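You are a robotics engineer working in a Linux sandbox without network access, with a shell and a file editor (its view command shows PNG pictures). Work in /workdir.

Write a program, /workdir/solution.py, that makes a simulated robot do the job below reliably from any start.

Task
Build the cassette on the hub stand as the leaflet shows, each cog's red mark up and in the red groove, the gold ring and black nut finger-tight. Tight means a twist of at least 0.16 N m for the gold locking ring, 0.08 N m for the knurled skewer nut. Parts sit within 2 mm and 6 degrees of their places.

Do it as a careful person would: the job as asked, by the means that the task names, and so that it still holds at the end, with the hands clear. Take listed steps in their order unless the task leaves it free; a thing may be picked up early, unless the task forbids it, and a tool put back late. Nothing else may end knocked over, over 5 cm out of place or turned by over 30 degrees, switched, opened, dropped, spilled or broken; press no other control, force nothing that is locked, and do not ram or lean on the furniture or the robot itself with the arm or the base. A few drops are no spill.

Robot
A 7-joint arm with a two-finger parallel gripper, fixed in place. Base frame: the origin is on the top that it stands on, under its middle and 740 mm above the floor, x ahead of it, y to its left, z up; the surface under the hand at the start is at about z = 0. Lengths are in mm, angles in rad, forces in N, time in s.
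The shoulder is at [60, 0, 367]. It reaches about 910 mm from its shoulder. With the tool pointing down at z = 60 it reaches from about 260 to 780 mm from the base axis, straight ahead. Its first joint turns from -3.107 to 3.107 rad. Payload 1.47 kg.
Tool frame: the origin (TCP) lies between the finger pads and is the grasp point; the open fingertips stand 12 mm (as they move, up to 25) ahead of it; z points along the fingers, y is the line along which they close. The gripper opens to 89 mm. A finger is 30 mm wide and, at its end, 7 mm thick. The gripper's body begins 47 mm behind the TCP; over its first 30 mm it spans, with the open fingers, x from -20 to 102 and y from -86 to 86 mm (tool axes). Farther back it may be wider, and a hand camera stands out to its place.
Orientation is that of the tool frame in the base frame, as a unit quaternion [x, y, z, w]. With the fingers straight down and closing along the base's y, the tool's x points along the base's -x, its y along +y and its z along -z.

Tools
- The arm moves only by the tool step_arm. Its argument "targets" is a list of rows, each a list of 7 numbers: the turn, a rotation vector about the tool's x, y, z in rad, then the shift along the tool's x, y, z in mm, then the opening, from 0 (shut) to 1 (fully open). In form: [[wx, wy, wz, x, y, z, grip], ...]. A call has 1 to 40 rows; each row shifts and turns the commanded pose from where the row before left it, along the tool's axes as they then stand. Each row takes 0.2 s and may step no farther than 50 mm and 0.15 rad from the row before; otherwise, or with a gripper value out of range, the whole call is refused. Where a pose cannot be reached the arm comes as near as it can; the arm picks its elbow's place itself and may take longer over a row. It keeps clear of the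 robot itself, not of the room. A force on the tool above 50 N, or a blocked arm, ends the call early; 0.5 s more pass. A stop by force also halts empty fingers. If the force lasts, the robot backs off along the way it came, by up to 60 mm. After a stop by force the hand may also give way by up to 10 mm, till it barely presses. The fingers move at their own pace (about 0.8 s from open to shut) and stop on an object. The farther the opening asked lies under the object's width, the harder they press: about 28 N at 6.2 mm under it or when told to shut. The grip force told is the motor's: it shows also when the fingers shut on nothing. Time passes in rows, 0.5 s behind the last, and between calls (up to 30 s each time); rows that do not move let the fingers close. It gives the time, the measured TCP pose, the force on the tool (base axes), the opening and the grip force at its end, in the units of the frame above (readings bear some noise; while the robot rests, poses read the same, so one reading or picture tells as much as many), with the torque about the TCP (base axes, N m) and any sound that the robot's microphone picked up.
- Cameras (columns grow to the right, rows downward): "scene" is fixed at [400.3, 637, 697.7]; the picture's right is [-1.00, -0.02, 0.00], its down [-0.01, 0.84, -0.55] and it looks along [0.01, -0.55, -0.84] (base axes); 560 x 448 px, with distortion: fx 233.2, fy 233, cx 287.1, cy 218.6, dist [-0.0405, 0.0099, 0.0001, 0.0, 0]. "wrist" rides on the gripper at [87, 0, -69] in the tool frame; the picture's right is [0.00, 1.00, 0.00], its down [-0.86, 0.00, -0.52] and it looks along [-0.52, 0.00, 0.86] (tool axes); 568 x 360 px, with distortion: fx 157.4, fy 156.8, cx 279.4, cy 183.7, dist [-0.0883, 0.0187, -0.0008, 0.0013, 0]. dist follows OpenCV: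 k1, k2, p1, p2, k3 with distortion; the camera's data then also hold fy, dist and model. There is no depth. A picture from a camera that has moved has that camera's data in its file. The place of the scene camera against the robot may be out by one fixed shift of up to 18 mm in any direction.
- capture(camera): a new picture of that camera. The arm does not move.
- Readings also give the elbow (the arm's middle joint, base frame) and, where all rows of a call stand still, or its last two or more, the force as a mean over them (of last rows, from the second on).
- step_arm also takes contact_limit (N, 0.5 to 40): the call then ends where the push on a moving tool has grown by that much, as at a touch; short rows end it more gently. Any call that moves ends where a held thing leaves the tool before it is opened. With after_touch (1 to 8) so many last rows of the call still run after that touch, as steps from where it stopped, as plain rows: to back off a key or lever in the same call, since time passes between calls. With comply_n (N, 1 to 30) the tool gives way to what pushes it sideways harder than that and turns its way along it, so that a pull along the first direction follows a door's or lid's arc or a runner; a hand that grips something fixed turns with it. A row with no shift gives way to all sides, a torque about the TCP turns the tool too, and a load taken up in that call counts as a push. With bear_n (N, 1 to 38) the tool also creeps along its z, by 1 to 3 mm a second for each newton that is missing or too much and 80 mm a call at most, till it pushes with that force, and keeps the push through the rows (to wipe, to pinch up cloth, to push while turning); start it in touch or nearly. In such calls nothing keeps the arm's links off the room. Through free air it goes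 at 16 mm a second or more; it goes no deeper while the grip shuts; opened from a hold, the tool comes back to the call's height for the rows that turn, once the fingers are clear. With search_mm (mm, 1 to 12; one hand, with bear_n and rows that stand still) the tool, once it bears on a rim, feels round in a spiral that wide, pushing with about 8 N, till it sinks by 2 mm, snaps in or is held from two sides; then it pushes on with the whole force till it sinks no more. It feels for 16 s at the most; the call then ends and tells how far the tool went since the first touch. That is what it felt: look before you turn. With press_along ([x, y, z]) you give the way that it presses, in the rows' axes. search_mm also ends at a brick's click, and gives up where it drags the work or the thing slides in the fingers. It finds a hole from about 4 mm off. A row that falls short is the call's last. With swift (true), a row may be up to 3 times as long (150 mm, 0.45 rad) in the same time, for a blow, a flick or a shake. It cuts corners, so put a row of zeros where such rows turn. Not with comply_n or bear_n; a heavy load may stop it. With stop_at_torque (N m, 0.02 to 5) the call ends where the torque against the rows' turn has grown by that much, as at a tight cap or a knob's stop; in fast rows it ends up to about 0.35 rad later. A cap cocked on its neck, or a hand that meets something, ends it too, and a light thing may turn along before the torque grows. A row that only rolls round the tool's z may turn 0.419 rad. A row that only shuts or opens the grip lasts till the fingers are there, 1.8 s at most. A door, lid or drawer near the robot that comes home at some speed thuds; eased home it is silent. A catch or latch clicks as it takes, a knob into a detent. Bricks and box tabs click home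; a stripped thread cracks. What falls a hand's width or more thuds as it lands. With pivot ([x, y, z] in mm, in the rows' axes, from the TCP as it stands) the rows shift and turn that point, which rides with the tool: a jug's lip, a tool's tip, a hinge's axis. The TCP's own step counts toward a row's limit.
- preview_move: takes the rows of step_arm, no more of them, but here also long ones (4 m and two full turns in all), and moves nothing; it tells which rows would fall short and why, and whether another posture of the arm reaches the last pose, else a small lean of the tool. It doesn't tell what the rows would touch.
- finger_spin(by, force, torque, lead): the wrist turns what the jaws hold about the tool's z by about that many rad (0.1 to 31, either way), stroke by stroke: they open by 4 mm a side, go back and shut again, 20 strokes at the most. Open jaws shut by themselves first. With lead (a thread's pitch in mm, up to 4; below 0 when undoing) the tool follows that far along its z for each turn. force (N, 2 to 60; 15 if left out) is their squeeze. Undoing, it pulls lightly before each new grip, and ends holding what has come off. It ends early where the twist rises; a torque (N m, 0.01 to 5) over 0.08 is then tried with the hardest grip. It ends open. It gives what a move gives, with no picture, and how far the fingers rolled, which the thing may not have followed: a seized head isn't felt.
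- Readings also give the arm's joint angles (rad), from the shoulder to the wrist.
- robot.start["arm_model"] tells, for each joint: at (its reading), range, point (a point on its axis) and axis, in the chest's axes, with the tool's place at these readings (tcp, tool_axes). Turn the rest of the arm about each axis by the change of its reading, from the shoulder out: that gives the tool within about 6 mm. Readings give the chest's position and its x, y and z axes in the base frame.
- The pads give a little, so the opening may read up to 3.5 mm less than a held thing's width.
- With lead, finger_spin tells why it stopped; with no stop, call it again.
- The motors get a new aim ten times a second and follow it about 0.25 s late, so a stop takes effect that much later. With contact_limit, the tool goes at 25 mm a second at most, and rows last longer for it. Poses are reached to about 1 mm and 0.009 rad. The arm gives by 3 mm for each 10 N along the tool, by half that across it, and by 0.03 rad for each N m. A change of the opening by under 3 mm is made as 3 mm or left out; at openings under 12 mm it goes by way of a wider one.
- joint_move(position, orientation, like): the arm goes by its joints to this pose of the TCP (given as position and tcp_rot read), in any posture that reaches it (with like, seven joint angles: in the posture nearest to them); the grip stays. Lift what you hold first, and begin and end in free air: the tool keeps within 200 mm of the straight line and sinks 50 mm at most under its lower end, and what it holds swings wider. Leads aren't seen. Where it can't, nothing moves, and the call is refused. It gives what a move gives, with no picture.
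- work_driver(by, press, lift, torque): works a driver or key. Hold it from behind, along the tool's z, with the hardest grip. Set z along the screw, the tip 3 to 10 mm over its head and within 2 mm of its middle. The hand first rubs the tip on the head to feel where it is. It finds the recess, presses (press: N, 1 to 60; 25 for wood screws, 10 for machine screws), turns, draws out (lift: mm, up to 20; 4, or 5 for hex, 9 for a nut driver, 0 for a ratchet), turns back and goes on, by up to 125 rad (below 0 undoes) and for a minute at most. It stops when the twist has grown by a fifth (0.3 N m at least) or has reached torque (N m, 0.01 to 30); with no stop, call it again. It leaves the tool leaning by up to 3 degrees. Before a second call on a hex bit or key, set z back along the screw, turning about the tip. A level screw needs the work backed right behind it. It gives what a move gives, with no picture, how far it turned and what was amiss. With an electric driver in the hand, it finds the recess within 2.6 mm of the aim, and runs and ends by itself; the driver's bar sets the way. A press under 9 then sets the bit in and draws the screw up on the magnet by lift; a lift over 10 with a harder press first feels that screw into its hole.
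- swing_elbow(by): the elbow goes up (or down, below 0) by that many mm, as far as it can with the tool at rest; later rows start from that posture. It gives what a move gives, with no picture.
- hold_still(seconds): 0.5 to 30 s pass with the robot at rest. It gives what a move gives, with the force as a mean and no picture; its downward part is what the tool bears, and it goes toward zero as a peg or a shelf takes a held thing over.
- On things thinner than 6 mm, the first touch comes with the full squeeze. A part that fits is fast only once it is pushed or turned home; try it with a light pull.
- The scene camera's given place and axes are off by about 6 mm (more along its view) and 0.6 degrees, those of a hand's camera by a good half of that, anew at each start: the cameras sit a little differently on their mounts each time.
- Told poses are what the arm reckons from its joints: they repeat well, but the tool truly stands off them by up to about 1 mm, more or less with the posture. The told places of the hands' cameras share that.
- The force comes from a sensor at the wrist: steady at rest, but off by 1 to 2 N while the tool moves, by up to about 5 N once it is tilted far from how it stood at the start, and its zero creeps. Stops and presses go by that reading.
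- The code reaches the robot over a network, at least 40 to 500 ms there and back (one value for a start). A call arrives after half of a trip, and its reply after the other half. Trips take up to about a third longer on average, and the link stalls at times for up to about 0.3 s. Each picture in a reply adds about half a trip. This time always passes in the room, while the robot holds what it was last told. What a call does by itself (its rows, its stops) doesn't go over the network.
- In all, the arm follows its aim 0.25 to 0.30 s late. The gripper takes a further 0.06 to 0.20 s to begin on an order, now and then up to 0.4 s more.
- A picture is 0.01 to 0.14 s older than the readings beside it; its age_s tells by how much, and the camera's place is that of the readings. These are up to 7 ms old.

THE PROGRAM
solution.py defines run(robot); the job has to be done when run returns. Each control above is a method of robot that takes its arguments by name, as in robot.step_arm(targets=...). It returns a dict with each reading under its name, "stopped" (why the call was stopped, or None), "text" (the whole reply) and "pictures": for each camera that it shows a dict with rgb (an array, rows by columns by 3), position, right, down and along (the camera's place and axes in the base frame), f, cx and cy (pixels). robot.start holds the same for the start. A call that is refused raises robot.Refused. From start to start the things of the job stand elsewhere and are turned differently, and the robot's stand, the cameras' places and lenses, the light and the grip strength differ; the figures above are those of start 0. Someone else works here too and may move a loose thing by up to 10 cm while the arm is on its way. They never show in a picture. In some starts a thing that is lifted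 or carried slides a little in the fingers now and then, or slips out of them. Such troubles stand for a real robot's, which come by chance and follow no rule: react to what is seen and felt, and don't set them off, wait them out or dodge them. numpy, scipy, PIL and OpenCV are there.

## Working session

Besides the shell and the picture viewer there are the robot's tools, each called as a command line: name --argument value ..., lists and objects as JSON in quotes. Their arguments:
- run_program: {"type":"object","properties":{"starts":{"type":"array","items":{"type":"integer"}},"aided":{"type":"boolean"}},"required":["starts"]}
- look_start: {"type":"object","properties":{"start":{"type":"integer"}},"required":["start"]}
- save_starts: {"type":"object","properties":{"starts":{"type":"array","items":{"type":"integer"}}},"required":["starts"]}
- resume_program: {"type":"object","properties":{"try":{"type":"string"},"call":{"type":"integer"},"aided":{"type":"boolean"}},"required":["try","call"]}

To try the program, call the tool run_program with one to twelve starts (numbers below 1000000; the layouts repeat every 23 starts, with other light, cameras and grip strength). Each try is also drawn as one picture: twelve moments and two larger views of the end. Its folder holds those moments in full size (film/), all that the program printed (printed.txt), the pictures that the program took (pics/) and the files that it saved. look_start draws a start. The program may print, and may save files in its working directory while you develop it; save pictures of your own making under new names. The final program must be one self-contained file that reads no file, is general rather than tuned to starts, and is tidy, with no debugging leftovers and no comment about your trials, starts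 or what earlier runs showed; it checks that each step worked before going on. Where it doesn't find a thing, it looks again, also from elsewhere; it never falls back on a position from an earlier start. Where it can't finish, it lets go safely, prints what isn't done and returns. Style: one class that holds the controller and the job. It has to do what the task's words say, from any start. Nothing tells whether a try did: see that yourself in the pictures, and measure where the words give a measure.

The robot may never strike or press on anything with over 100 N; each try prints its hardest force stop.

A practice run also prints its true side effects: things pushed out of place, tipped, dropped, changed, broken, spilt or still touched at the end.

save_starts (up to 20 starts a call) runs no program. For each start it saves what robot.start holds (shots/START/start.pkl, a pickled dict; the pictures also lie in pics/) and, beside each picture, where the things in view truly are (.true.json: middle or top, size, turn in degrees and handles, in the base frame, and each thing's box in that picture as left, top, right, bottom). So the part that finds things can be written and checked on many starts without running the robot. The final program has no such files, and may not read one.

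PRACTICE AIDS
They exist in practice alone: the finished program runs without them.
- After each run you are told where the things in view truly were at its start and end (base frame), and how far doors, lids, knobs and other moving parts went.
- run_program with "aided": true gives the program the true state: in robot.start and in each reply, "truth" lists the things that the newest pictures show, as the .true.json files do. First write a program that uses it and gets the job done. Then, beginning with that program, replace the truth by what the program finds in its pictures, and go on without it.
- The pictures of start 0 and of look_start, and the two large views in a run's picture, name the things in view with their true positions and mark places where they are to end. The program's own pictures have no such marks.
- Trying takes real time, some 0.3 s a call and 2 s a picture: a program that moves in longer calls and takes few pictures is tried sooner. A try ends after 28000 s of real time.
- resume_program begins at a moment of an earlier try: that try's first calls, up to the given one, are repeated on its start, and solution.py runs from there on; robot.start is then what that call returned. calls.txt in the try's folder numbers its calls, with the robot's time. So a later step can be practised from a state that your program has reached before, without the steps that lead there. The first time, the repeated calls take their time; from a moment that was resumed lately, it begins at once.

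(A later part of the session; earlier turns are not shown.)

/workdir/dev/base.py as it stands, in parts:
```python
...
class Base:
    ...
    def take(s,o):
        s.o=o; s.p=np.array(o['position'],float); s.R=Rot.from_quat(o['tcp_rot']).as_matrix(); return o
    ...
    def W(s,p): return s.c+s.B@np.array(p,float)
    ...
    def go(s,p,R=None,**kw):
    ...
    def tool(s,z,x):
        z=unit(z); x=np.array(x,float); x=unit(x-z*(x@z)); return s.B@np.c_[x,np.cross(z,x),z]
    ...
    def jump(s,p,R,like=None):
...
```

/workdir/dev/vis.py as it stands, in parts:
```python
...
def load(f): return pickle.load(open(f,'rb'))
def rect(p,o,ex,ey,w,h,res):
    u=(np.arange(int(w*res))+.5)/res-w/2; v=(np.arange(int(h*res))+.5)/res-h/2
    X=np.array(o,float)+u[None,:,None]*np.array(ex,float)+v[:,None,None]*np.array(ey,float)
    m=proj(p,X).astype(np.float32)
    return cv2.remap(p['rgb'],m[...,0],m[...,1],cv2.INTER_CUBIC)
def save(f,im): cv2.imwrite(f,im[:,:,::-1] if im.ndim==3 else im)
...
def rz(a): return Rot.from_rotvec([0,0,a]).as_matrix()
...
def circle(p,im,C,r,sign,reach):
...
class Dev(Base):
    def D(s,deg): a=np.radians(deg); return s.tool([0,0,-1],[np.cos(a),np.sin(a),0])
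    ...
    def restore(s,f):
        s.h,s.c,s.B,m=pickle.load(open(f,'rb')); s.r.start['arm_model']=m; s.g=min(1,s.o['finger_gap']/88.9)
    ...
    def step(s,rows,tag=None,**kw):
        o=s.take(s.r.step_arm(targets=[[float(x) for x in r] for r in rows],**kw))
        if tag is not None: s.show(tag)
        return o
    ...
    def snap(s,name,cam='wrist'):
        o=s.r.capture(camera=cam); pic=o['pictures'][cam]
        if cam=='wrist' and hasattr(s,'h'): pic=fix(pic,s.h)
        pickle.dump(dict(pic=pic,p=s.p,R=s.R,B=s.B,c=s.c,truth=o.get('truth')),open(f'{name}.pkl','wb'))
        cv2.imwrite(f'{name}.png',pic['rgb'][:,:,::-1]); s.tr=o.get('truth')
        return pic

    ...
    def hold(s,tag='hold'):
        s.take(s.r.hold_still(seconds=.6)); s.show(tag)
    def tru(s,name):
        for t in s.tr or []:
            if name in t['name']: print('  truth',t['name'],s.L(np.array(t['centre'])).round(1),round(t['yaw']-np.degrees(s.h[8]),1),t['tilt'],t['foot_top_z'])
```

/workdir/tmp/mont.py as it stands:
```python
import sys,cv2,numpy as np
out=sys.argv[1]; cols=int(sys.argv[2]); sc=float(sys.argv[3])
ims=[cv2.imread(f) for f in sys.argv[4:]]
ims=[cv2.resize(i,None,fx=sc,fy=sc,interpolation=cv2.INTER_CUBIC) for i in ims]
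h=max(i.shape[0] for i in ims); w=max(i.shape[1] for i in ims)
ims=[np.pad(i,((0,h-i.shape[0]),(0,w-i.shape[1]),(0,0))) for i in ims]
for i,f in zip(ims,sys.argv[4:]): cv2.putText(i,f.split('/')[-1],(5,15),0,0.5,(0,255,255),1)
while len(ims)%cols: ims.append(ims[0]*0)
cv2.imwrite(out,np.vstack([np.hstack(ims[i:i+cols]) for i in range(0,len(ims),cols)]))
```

```bash
cd /workdir; d=$(ls -d runs/* | tail -1); echo $d; tail -1 $d/calls.txt; cd $d; python3 ../../tmp/mont.py ../../tmp/v.png 3 1.1 r0.png l0.png p[0-6].png s?.png
```

```text
runs/013_start10
50 55.8 s step_arm[ WARN:0@0.050] global loadsave.cpp:275 findDecoder imread_('s?.png'): can't open/read file: check file path/integrity
Traceback (most recent call last):
  File "/workdir/runs/013_start10/../../tmp/mont.py", line 4, in <module>
    ims=[cv2.resize(i,None,fx=sc,fy=sc,interpolation=cv2.INTER_CUBIC) for i in ims]
         ~~~~~~~~~~^^^^^^^^^^^^^^^^^^^^^^^^^^^^^^^^^^^^^^^^^^^^^^^^^^
cv2.error: OpenCV(4.12.0) /io/opencv/modules/imgproc/src/resize.cpp:4208: error: (-215:Assertion failed) !ssize.empty() in function 'resize'
```

View /workdir/tmp/v.png

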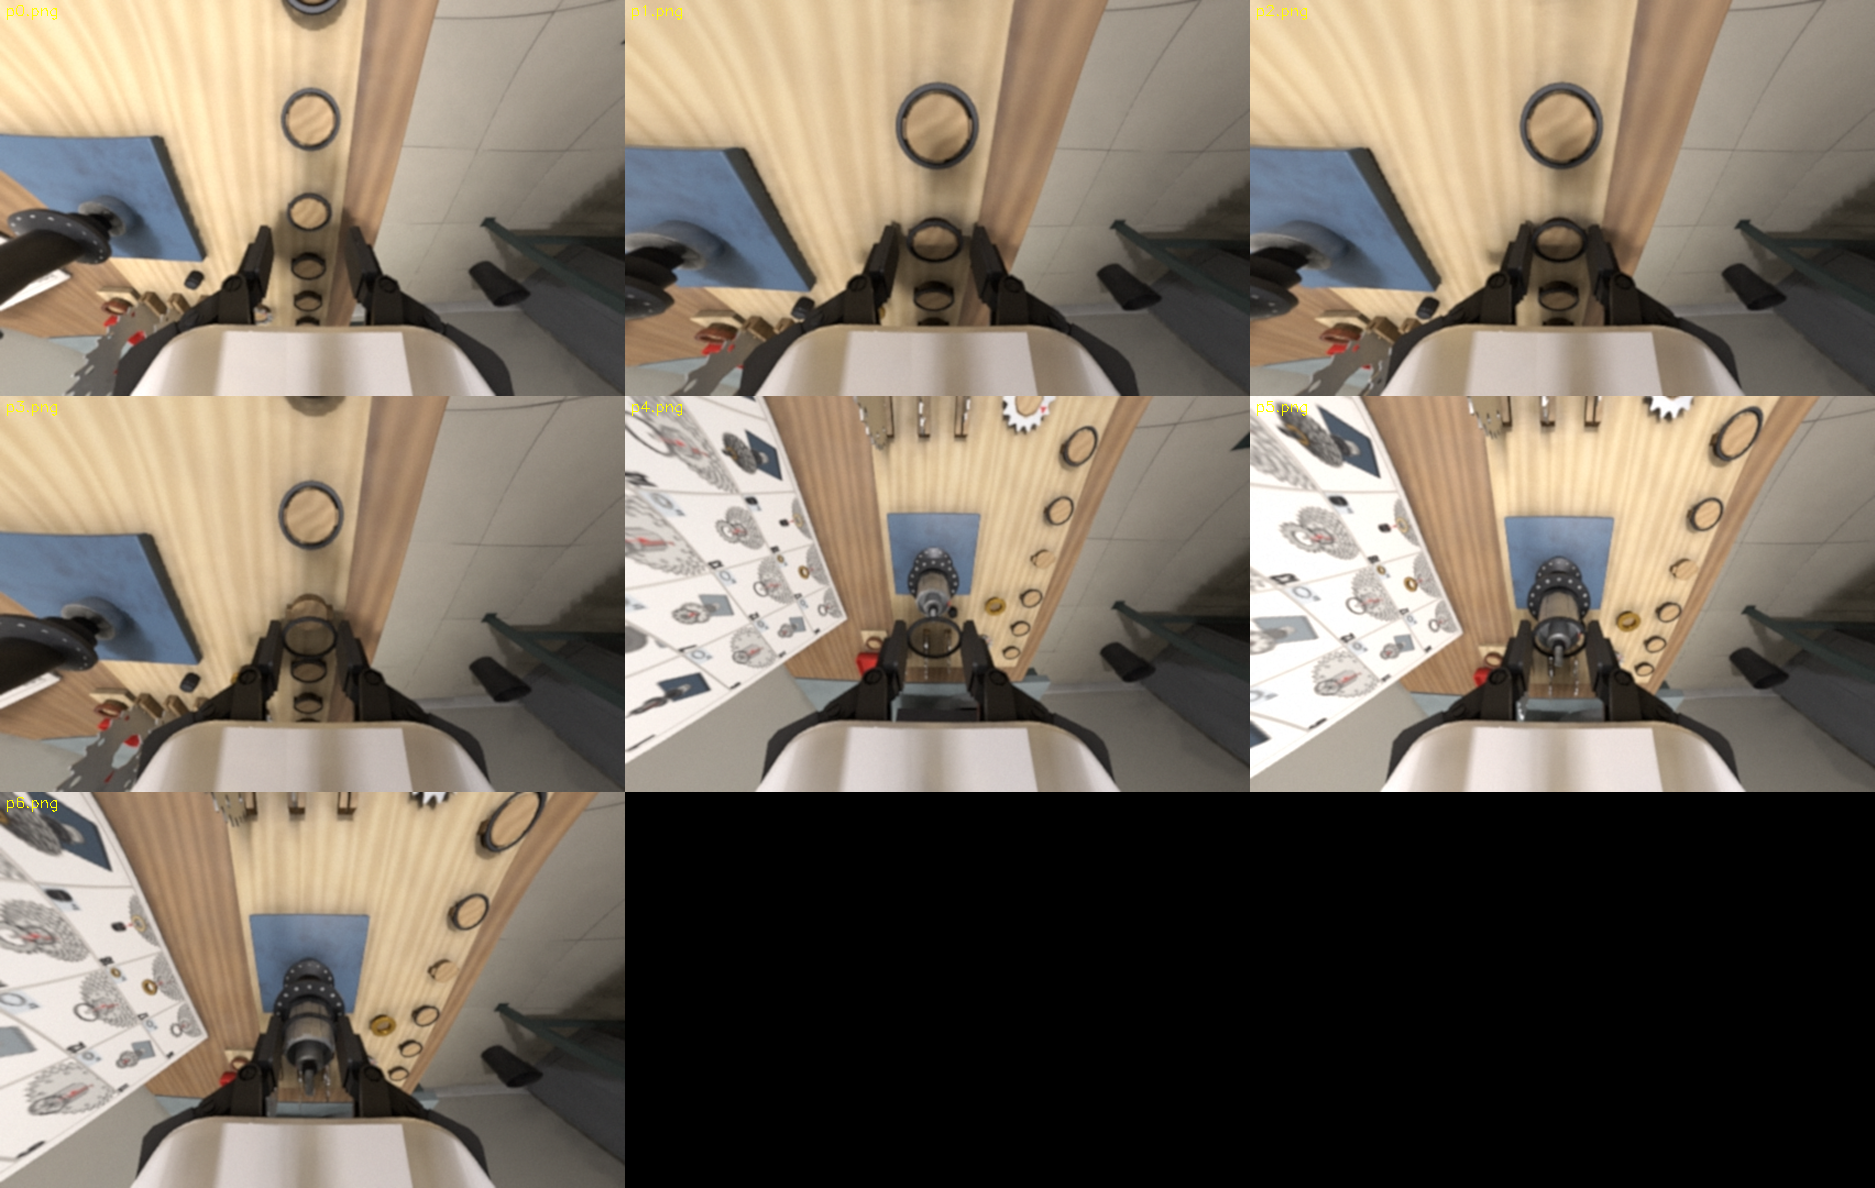

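```bash
cd /workdir
cat > tmp/l.py <<'E'
import sys; sys.path.insert(0,'dev')
from cam import *
d='runs/013_start10/'
def v(n,o,w,res,grid=10):
    b=load(d+n+'.pkl'); B,c=b['B'],b['c']; h=w
    im=rect(b['pic'],c+B@np.array(o,float),B[:,0],-B[:,2],w,h,res).copy()
    m=int(w*res/2); cv2.line(im,(m,0),(m,2*m),(0,255,0),1); cv2.line(im,(0,m),(2*m,m),(0,255,0),1); cv2.circle(im,(m,m),int(17.5*res),(0,255,255),1)
    return im
r1=np.hstack([v('r0',(205,251,78.4),150,3),v('r1',(205,204,62.3),112.5,4),v('r2',(205,157,46),90,5)])
r2=np.hstack([v('l0',(-205,251,70),150,3),v('l1',(-205,204,56),112.5,4),v('l2',(-205,157,50.3),90,5)])
r3=np.hstack([load(d+n+'.pkl')['pic']['rgb'][:,55:505] for n in ('p1','p2','p4')])
save('tmp/v.png',np.vstack([r1,r2,r3]))
E
python3 tmp/l.py
cat > dev/e1.py <<'E'
def run(robot):
    s=Dev(robot); s.restore('/workdir/tmp/st10.pkl'); s.g=0
    ph=np.radians(10)
    R2=s.tool([-np.sin(ph),np.cos(ph),0],[-1,0,0]); P=s.W([0,191.9,240])-R2[:,2]*50
    s.jump(P,R2,like=[-.3,.5,0,1.8,1.5,1.5,2]); s.hold(); s.snap('p5'); s.snap('s0','scene'); s.tru('thirty')
    s.go(P-[0,0,75],R2); s.hold(); s.snap('p6'); s.snap('s1','scene'); s.tru('thirty')
E
cat dev/base.py dev/vis.py dev/e1.py > solution.py
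```

```text
(no output)
```

View /workdir/tmp/v.png

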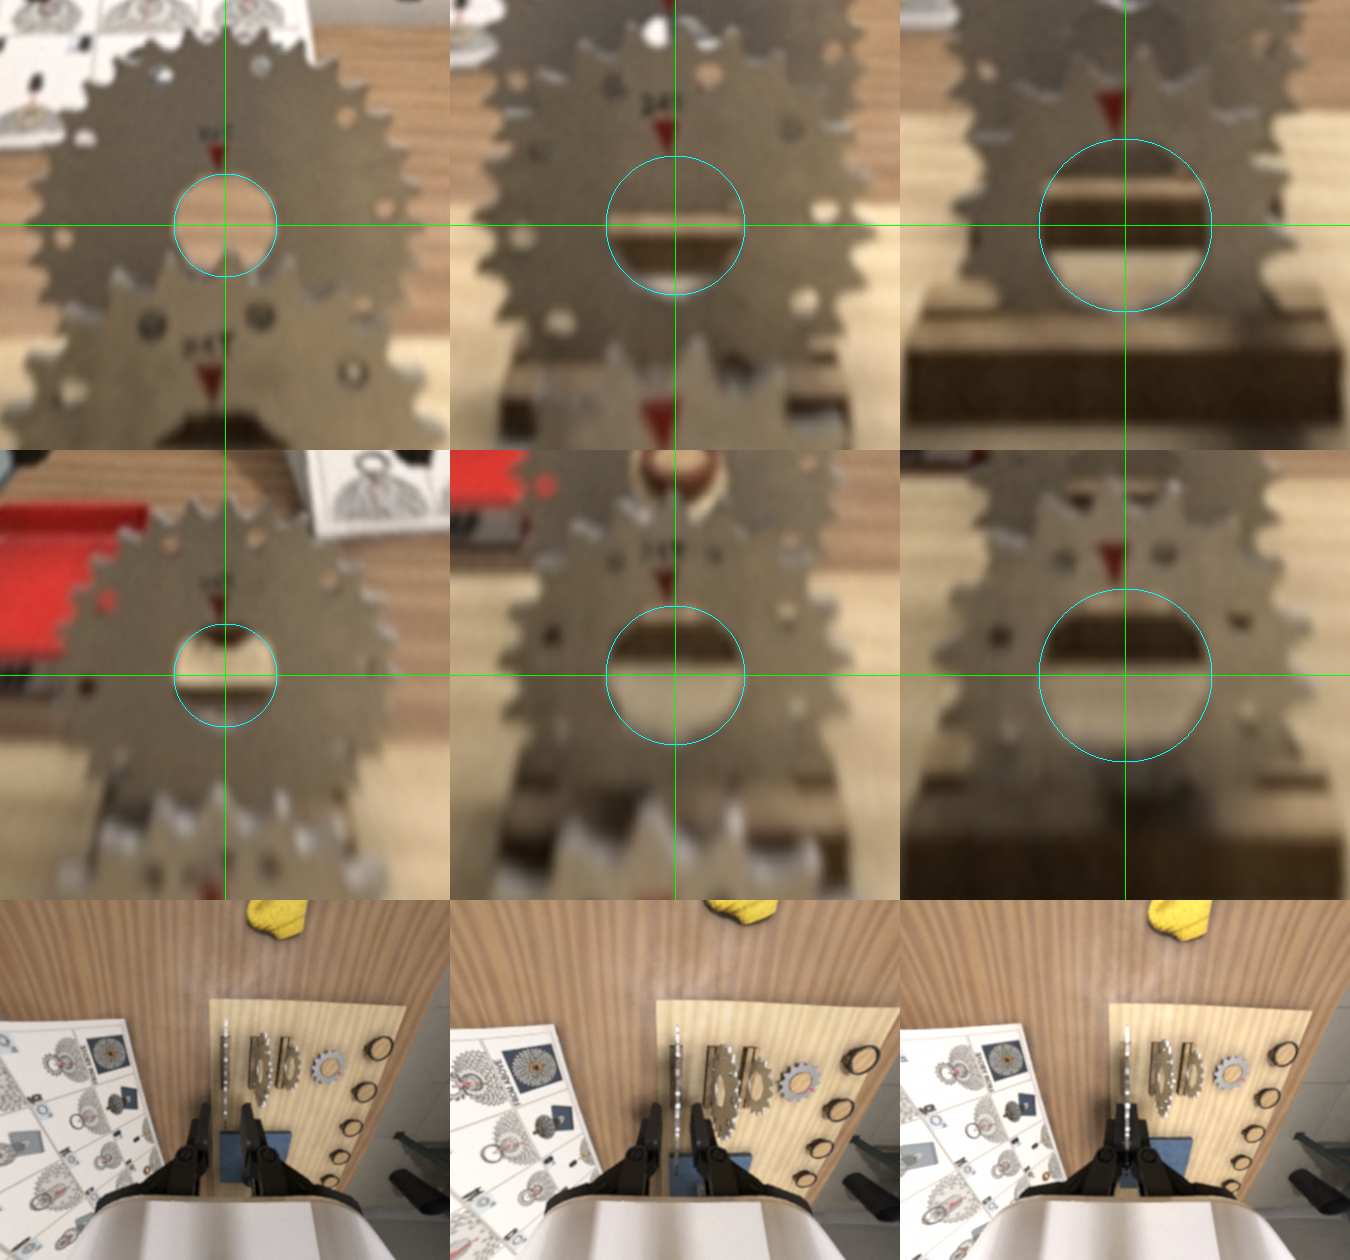

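resume_program --try "runs/013_start10" --call 50 --aided true

```text
start 10: the program ran to its end; ended at 62 s after 8 calls; force stops 0; side effects: none; picture: runs/014_start10/film.png
truly, at the start (base frame, mm): cog spacer middle [328.0, -63.0, 24.0], turned 3.0 degrees; thirty two tooth cog middle [753.0, 213.0, 78.0], turned -177.0 degrees; cog spacer middle [406.0, -59.0, 24.0], turned 3.0 degrees; twenty eight tooth cog middle [343.0, 190.0, 70.0], turned -177.0 degrees; cog spacer middle [484.0, -54.0, 24.0], turned 3.0 degrees; twenty four tooth cog middle [755.0, 166.0, 62.0], turned -177.0 degrees; cog spacer middle [562.0, -50.0, 24.0], turned 3.0 degrees; twenty one tooth cog middle [346.0, 143.0, 56.0], turned -177.0 degrees; cog spacer middle [640.0, -46.0, 24.0], turned 3.0 degrees; eighteen tooth cog middle [348.0, 96.0, 50.0], turned -177.0 degrees; cog spacer middle [717.0, -41.0, 24.0], turned 3.0 degrees; sixteen tooth cog middle [758.0, 119.0, 46.0], turned -177.0 degrees; cog spacer middle [795.0, -37.0, 24.0], turned 3.0 degrees; fourteen tooth cog middle [757.0, 41.0, 21.0], turned -22.0 degrees; twelve tooth cog middle [358.0, 19.0, 22.0], turned 43.0 degrees; gold locking ring middle [463.0, 15.0, 25.0], turned 3.0 degrees
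truly, at the end (base frame, mm): cog spacer middle [328.0, -63.0, 24.0], turned 3.0 degrees; thirty two tooth cog middle [666.0, 73.0, 25.0], turned -167.0 degrees; cog spacer middle [406.0, -59.0, 24.0], turned 3.0 degrees; twenty eight tooth cog middle [343.0, 190.0, 70.0], turned -177.0 degrees; cog spacer middle [484.0, -54.0, 24.0], turned 3.0 degrees; twenty four tooth cog middle [755.0, 166.0, 62.0], turned -177.0 degrees; twenty one tooth cog middle [346.0, 143.0, 56.0], turned -177.0 degrees; eighteen tooth cog middle [348.0, 96.0, 50.0], turned -177.0 degrees; sixteen tooth cog middle [758.0, 119.0, 46.0], turned -177.0 degrees; cog spacer middle [795.0, -37.0, 24.0], turned 3.0 degrees; fourteen tooth cog middle [759.0, 41.0, 21.0], turned -16.0 degrees; twelve tooth cog middle [358.0, 19.0, 22.0], turned 43.0 degrees; gold locking ring middle [463.0, 15.0, 25.0], turned 3.0 degrees; knurled skewer nut middle [442.0, 96.0, 22.0], turned 127.0 degrees; hub stand middle [551.0, 142.0, 101.0], turned 3.0 degrees; cassette board middle [555.0, 72.0, 14.0], turned 3.0 degrees
jump [562.8  92.6 240. ] -> [562.3  92.  240.1] q [-0.3   0.88 -0.    1.56  1.15  1.9   2.2 ] 0.0 [-0.314, 0.873, 0.021, 1.569, 1.141, 1.885, 2.204] None
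hold t 59.9 L [  7.94 142.13 239.9 ] F [-1.3  1.4  4.2] T [-0.6  -0.1  -0.14] gap 0.0 17.3 ['mean force: [-1.43, 1.21, 4.13]']
  truth thirty two tooth cog [110.7 117.6  25. ] -170.1 170 [12.0, 38.0]
hold t 62.2 L [  8.68 142.89 165.3 ] F [-1.8  1.6  4.3] T [-0.62 -0.1  -0.2 ] gap 0.0 17.8 ['mean force: [-1.7, 1.4, 4.38]']
  truth thirty two tooth cog [110.7 117.6  25. ] -170.1 170 [12.0, 38.0]
```

```bash
cd /workdir
cd runs/014_start10; tail -9 calls.txt; ls film; python3 ../../tmp/mont.py ../../tmp/v.png 4 0.8 film/0[7-9]* film/1* s0.png p6.png
```

```text
50 55.6 s step_arm
51 58.8 s joint_move
52 59.9 s hold_still
53 60.0 s capture
54 60.0 s capture
55 61.1 s step_arm
56 62.2 s hold_still
57 62.2 s capture
58 62.3 s capture
00_21s.png
01_27s.png
02_35s.png
03_35s.png
04_43s.png
05_49s.png
06_54s.png
07_60s.png
08_60s.png
09_60s.png
10_62s.png
11_62s.png
```

View /workdir/tmp/v.png

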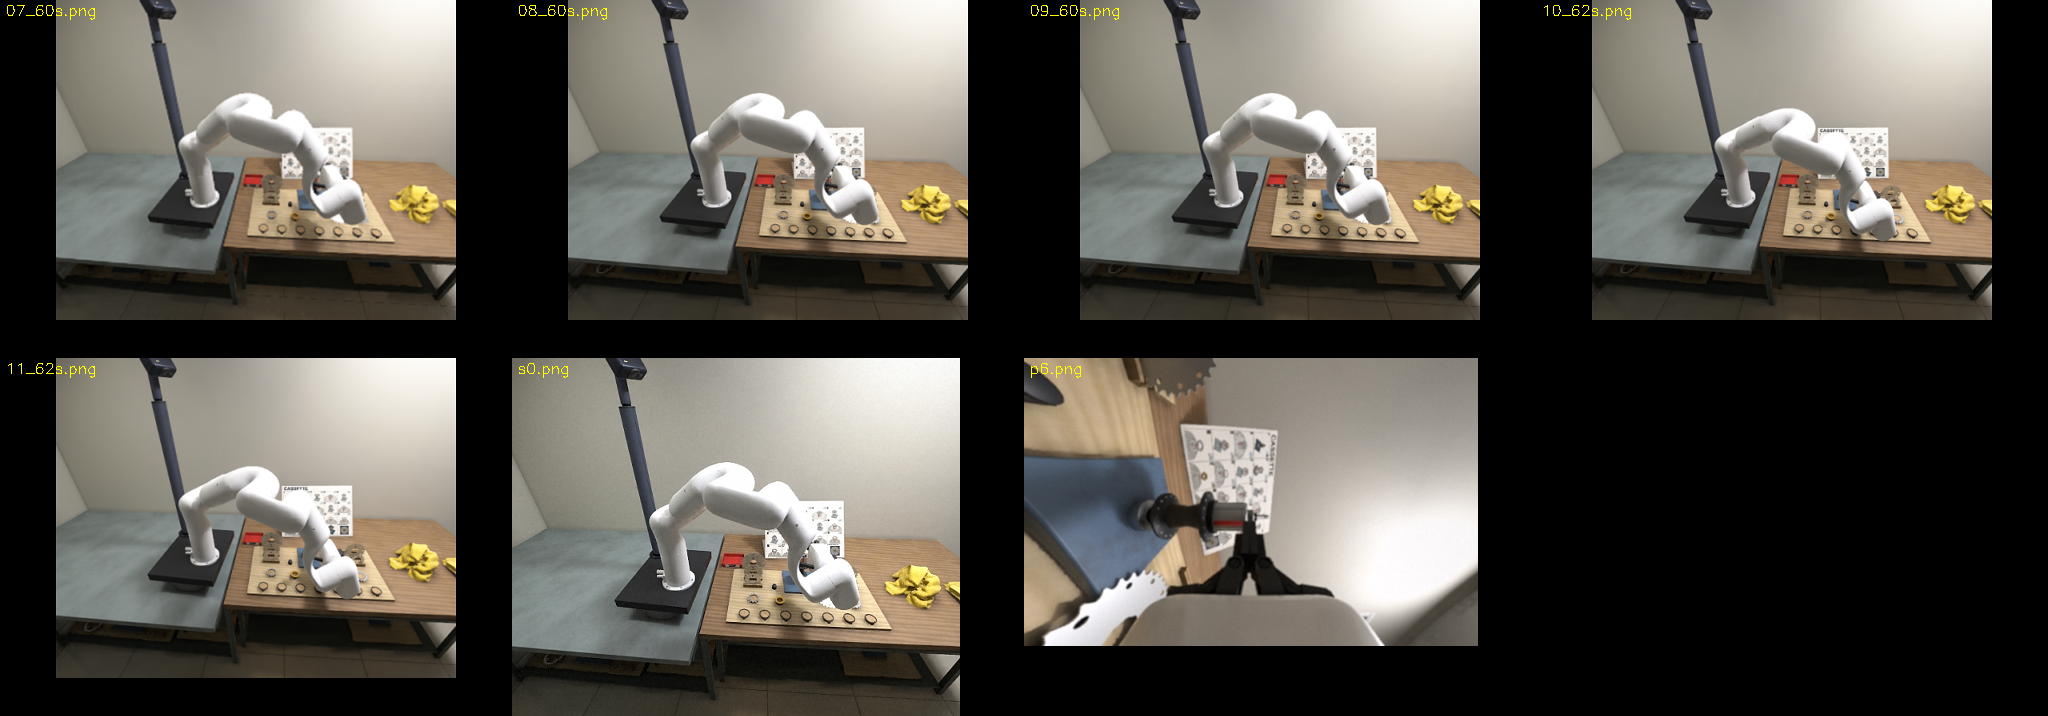

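```bash
cd /workdir; cat > dev/e1.py <<'E'
def run(robot):
    s=Dev(robot); s.restore('/workdir/tmp/st10.pkl'); s.g=0
    def O(ps,th): return s.D(ps)@Rot.from_rotvec([-np.radians(th),0,0]).as_matrix()
    print(s.B.T@O(-180,90))
    for ps,th,z in [(0,0,330),(-70,0,330),(-140,0,320),(-150,20,300),(-160,45,290),(-170,70,270),(-170,90,260)]:
        s.go(s.W([0,120,z]),O(ps,th),step=25,rot=.1); s.hold(f'{ps} {th}'); print(s.o['joint angles'])
    s.snap('p5'); s.tru('thirty')
    R=s.R.copy()
    for a in (20,45,70,90):
        s.go(s.p,R@rz(-np.radians(a)),rot=.1); s.hold(f'roll {a}')
    s.snap('p6'); s.tru('thirty')
E
cat dev/base.py dev/vis.py dev/e1.py > solution.py
```

```text
(no output)
```

resume_program --try "runs/013_start10" --call 50 --aided true

```text
start 10: the program ran to its end; ended at 89 s after 24 calls; force stops 0; side effects: cog is still touched; picture: runs/015_start10/film.png
truly, at the start (base frame, mm): cog spacer middle [328.0, -63.0, 24.0], turned 3.0 degrees; thirty two tooth cog middle [753.0, 213.0, 78.0], turned -177.0 degrees; cog spacer middle [406.0, -59.0, 24.0], turned 3.0 degrees; twenty eight tooth cog middle [343.0, 190.0, 70.0], turned -177.0 degrees; cog spacer middle [484.0, -54.0, 24.0], turned 3.0 degrees; twenty four tooth cog middle [755.0, 166.0, 62.0], turned -177.0 degrees; cog spacer middle [562.0, -50.0, 24.0], turned 3.0 degrees; twenty one tooth cog middle [346.0, 143.0, 56.0], turned -177.0 degrees; cog spacer middle [640.0, -46.0, 24.0], turned 3.0 degrees; eighteen tooth cog middle [348.0, 96.0, 50.0], turned -177.0 degrees; cog spacer middle [717.0, -41.0, 24.0], turned 3.0 degrees; sixteen tooth cog middle [758.0, 119.0, 46.0], turned -177.0 degrees; cog spacer middle [795.0, -37.0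, 24.0], turned 3.0 degrees; fourteen tooth cog middle [757.0, 41.0, 21.0], turned -22.0 degrees; twelve tooth cog middle [358.0, 19.0, 22.0], turned 43.0 degrees; gold locking ring middle [463.0, 15.0, 25.0], turned 3.0 degrees
truly, at the end (base frame, mm): cog spacer middle [328.0, -63.0, 24.0], turned 3.0 degrees; thirty two tooth cog middle [543.0, 125.0, 262.0], turned -77.0 degrees; cog spacer middle [406.0, -59.0, 24.0], turned 3.0 degrees; twenty eight tooth cog middle [343.0, 190.0, 70.0], turned -177.0 degrees; cog spacer middle [484.0, -54.0, 24.0], turned 3.0 degrees; twenty four tooth cog middle [755.0, 166.0, 62.0], turned -177.0 degrees; cog spacer middle [562.0, -50.0, 24.0], turned 3.0 degrees; twenty one tooth cog middle [346.0, 143.0, 56.0], turned -177.0 degrees; cog spacer middle [640.0, -46.0, 24.0], turned 3.0 degrees; eighteen tooth cog middle [348.0, 96.0, 50.0], turned -177.0 degrees; cog spacer middle [717.0, -41.0, 24.0], turned 3.0 degrees; cog spacer middle [795.0, -37.0, 24.0], turned 3.0 degrees; twelve tooth cog middle [358.0, 19.0, 22.0], turned 43.0 degrees; gold locking ring middle [463.0, 15.0, 25.0], turned 3.0 degrees; knurled skewer nut middle [442.0, 96.0, 22.0], turned 127.0 degrees; hub stand middle [551.0, 142.0, 101.0], turned 3.0 degrees
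[[-1. -0. -0.]
 [-0.  0.  1.]
 [ 0.  1. -0.]]
0 0 t 58.3 L [ -0.29 119.64 329.2 ] F [-0.3 -0.4 -1.5] T [ 0.07 -0.03  0.01] gap 1.6 18.1 ['mean force: [0.0, -0.41, -1.71]']
[0.148, 0.099, -0.009, 1.915, -0.002, 1.126, 0.086]
-70 0 t 62.6 L [  0.72 119.79 330.8 ] F [-0.2 -0.5 -1.9] T [ 0.08 -0.02  0.  ] gap 1.6 18.9 ['mean force: [-0.05, -0.28, -1.86]']
[0.192, 0.105, -0.058, 1.904, 0.009, 1.136, 1.304]
-140 0 t 66.9 L [ -0.37 119.95 320.  ] F [-0.1 -0.3 -1.8] T [ 0.04 -0.    0.  ] gap 1.6 18.7 ['mean force: [-0.08, -0.23, -1.77]']
[0.239, 0.103, -0.105, 1.941, 0.016, 1.093, 2.517]
-150 20 t 69.4 L [ -0.17 120.04 300.3 ] F [-0.5  0.  -0.8] T [-0.07 -0.1  -0.01] gap 1.6 18.5 ['mean force: [-0.51, 0.2, -0.77]']
[0.129, 0.264, -0.133, 1.784, 0.333, 1.306, 2.436]
-160 45 t 72.2 L [ -0.54 120.46 290.1 ] F [-1.   1.3  0.8] T [-0.44 -0.22 -0.04] gap 1.6 18.6 ['mean force: [-1.21, 1.02, 0.76]']
[-0.016, 0.442, -0.175, 1.669, 0.702, 1.569, 2.349]
-170 70 t 74.9 L [  0.6  119.39 270.1 ] F [-1.7  1.3  2. ] T [-0.66 -0.18 -0.19] gap 1.6 18.9 ['mean force: [-1.68, 1.18, 1.93]']
[-0.19, 0.607, -0.127, 1.688, 1.011, 1.737, 2.257]
-170 90 t 77.4 L [ -0.05 120.33 259.8 ] F [-1.6  1.1  2.8] T [-0.74 -0.13 -0.19] gap 1.6 18.4 ['mean force: [-1.78, 0.97, 2.52]']
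[-0.314, 0.84, -0.04, 1.578, 1.148, 1.962, 2.21]
  truth thirty two tooth cog [ -8.4 175.1 260. ] 4.9 0 [258.0, 261.0]
roll 20 t 80.9 L [ -0.08 121.63 260.5 ] F [-1.8  1.6  2.7] T [-0.73 -0.13 -0.2 ] gap 1.6 18.4 ['mean force: [-1.8, 1.55, 2.87]']
roll 45 t 83.6 L [ -0.02 120.83 260.5 ] F [-1.8  1.1  2.8] T [-0.75 -0.13 -0.22] gap 1.6 18.3 ['mean force: [-1.85, 0.98, 2.83]']
roll 70 t 86.3 L [  0.08 120.92 260.2 ] F [-1.6  1.7  2.9] T [-0.75 -0.13 -0.18] gap 1.6 18.9 ['mean force: [-1.72, 1.52, 2.83]']
roll 90 t 88.8 L [  0.1  121.32 260.4 ] F [-1.7  1.2  2.8] T [-0.74 -0.11 -0.21] gap 1.6 18.4 ['mean force: [-1.73, 1.17, 2.72]']
  truth thirty two tooth cog [ -9.4 176.1 262. ] -80.1 90 [189.0, 334.0]
```

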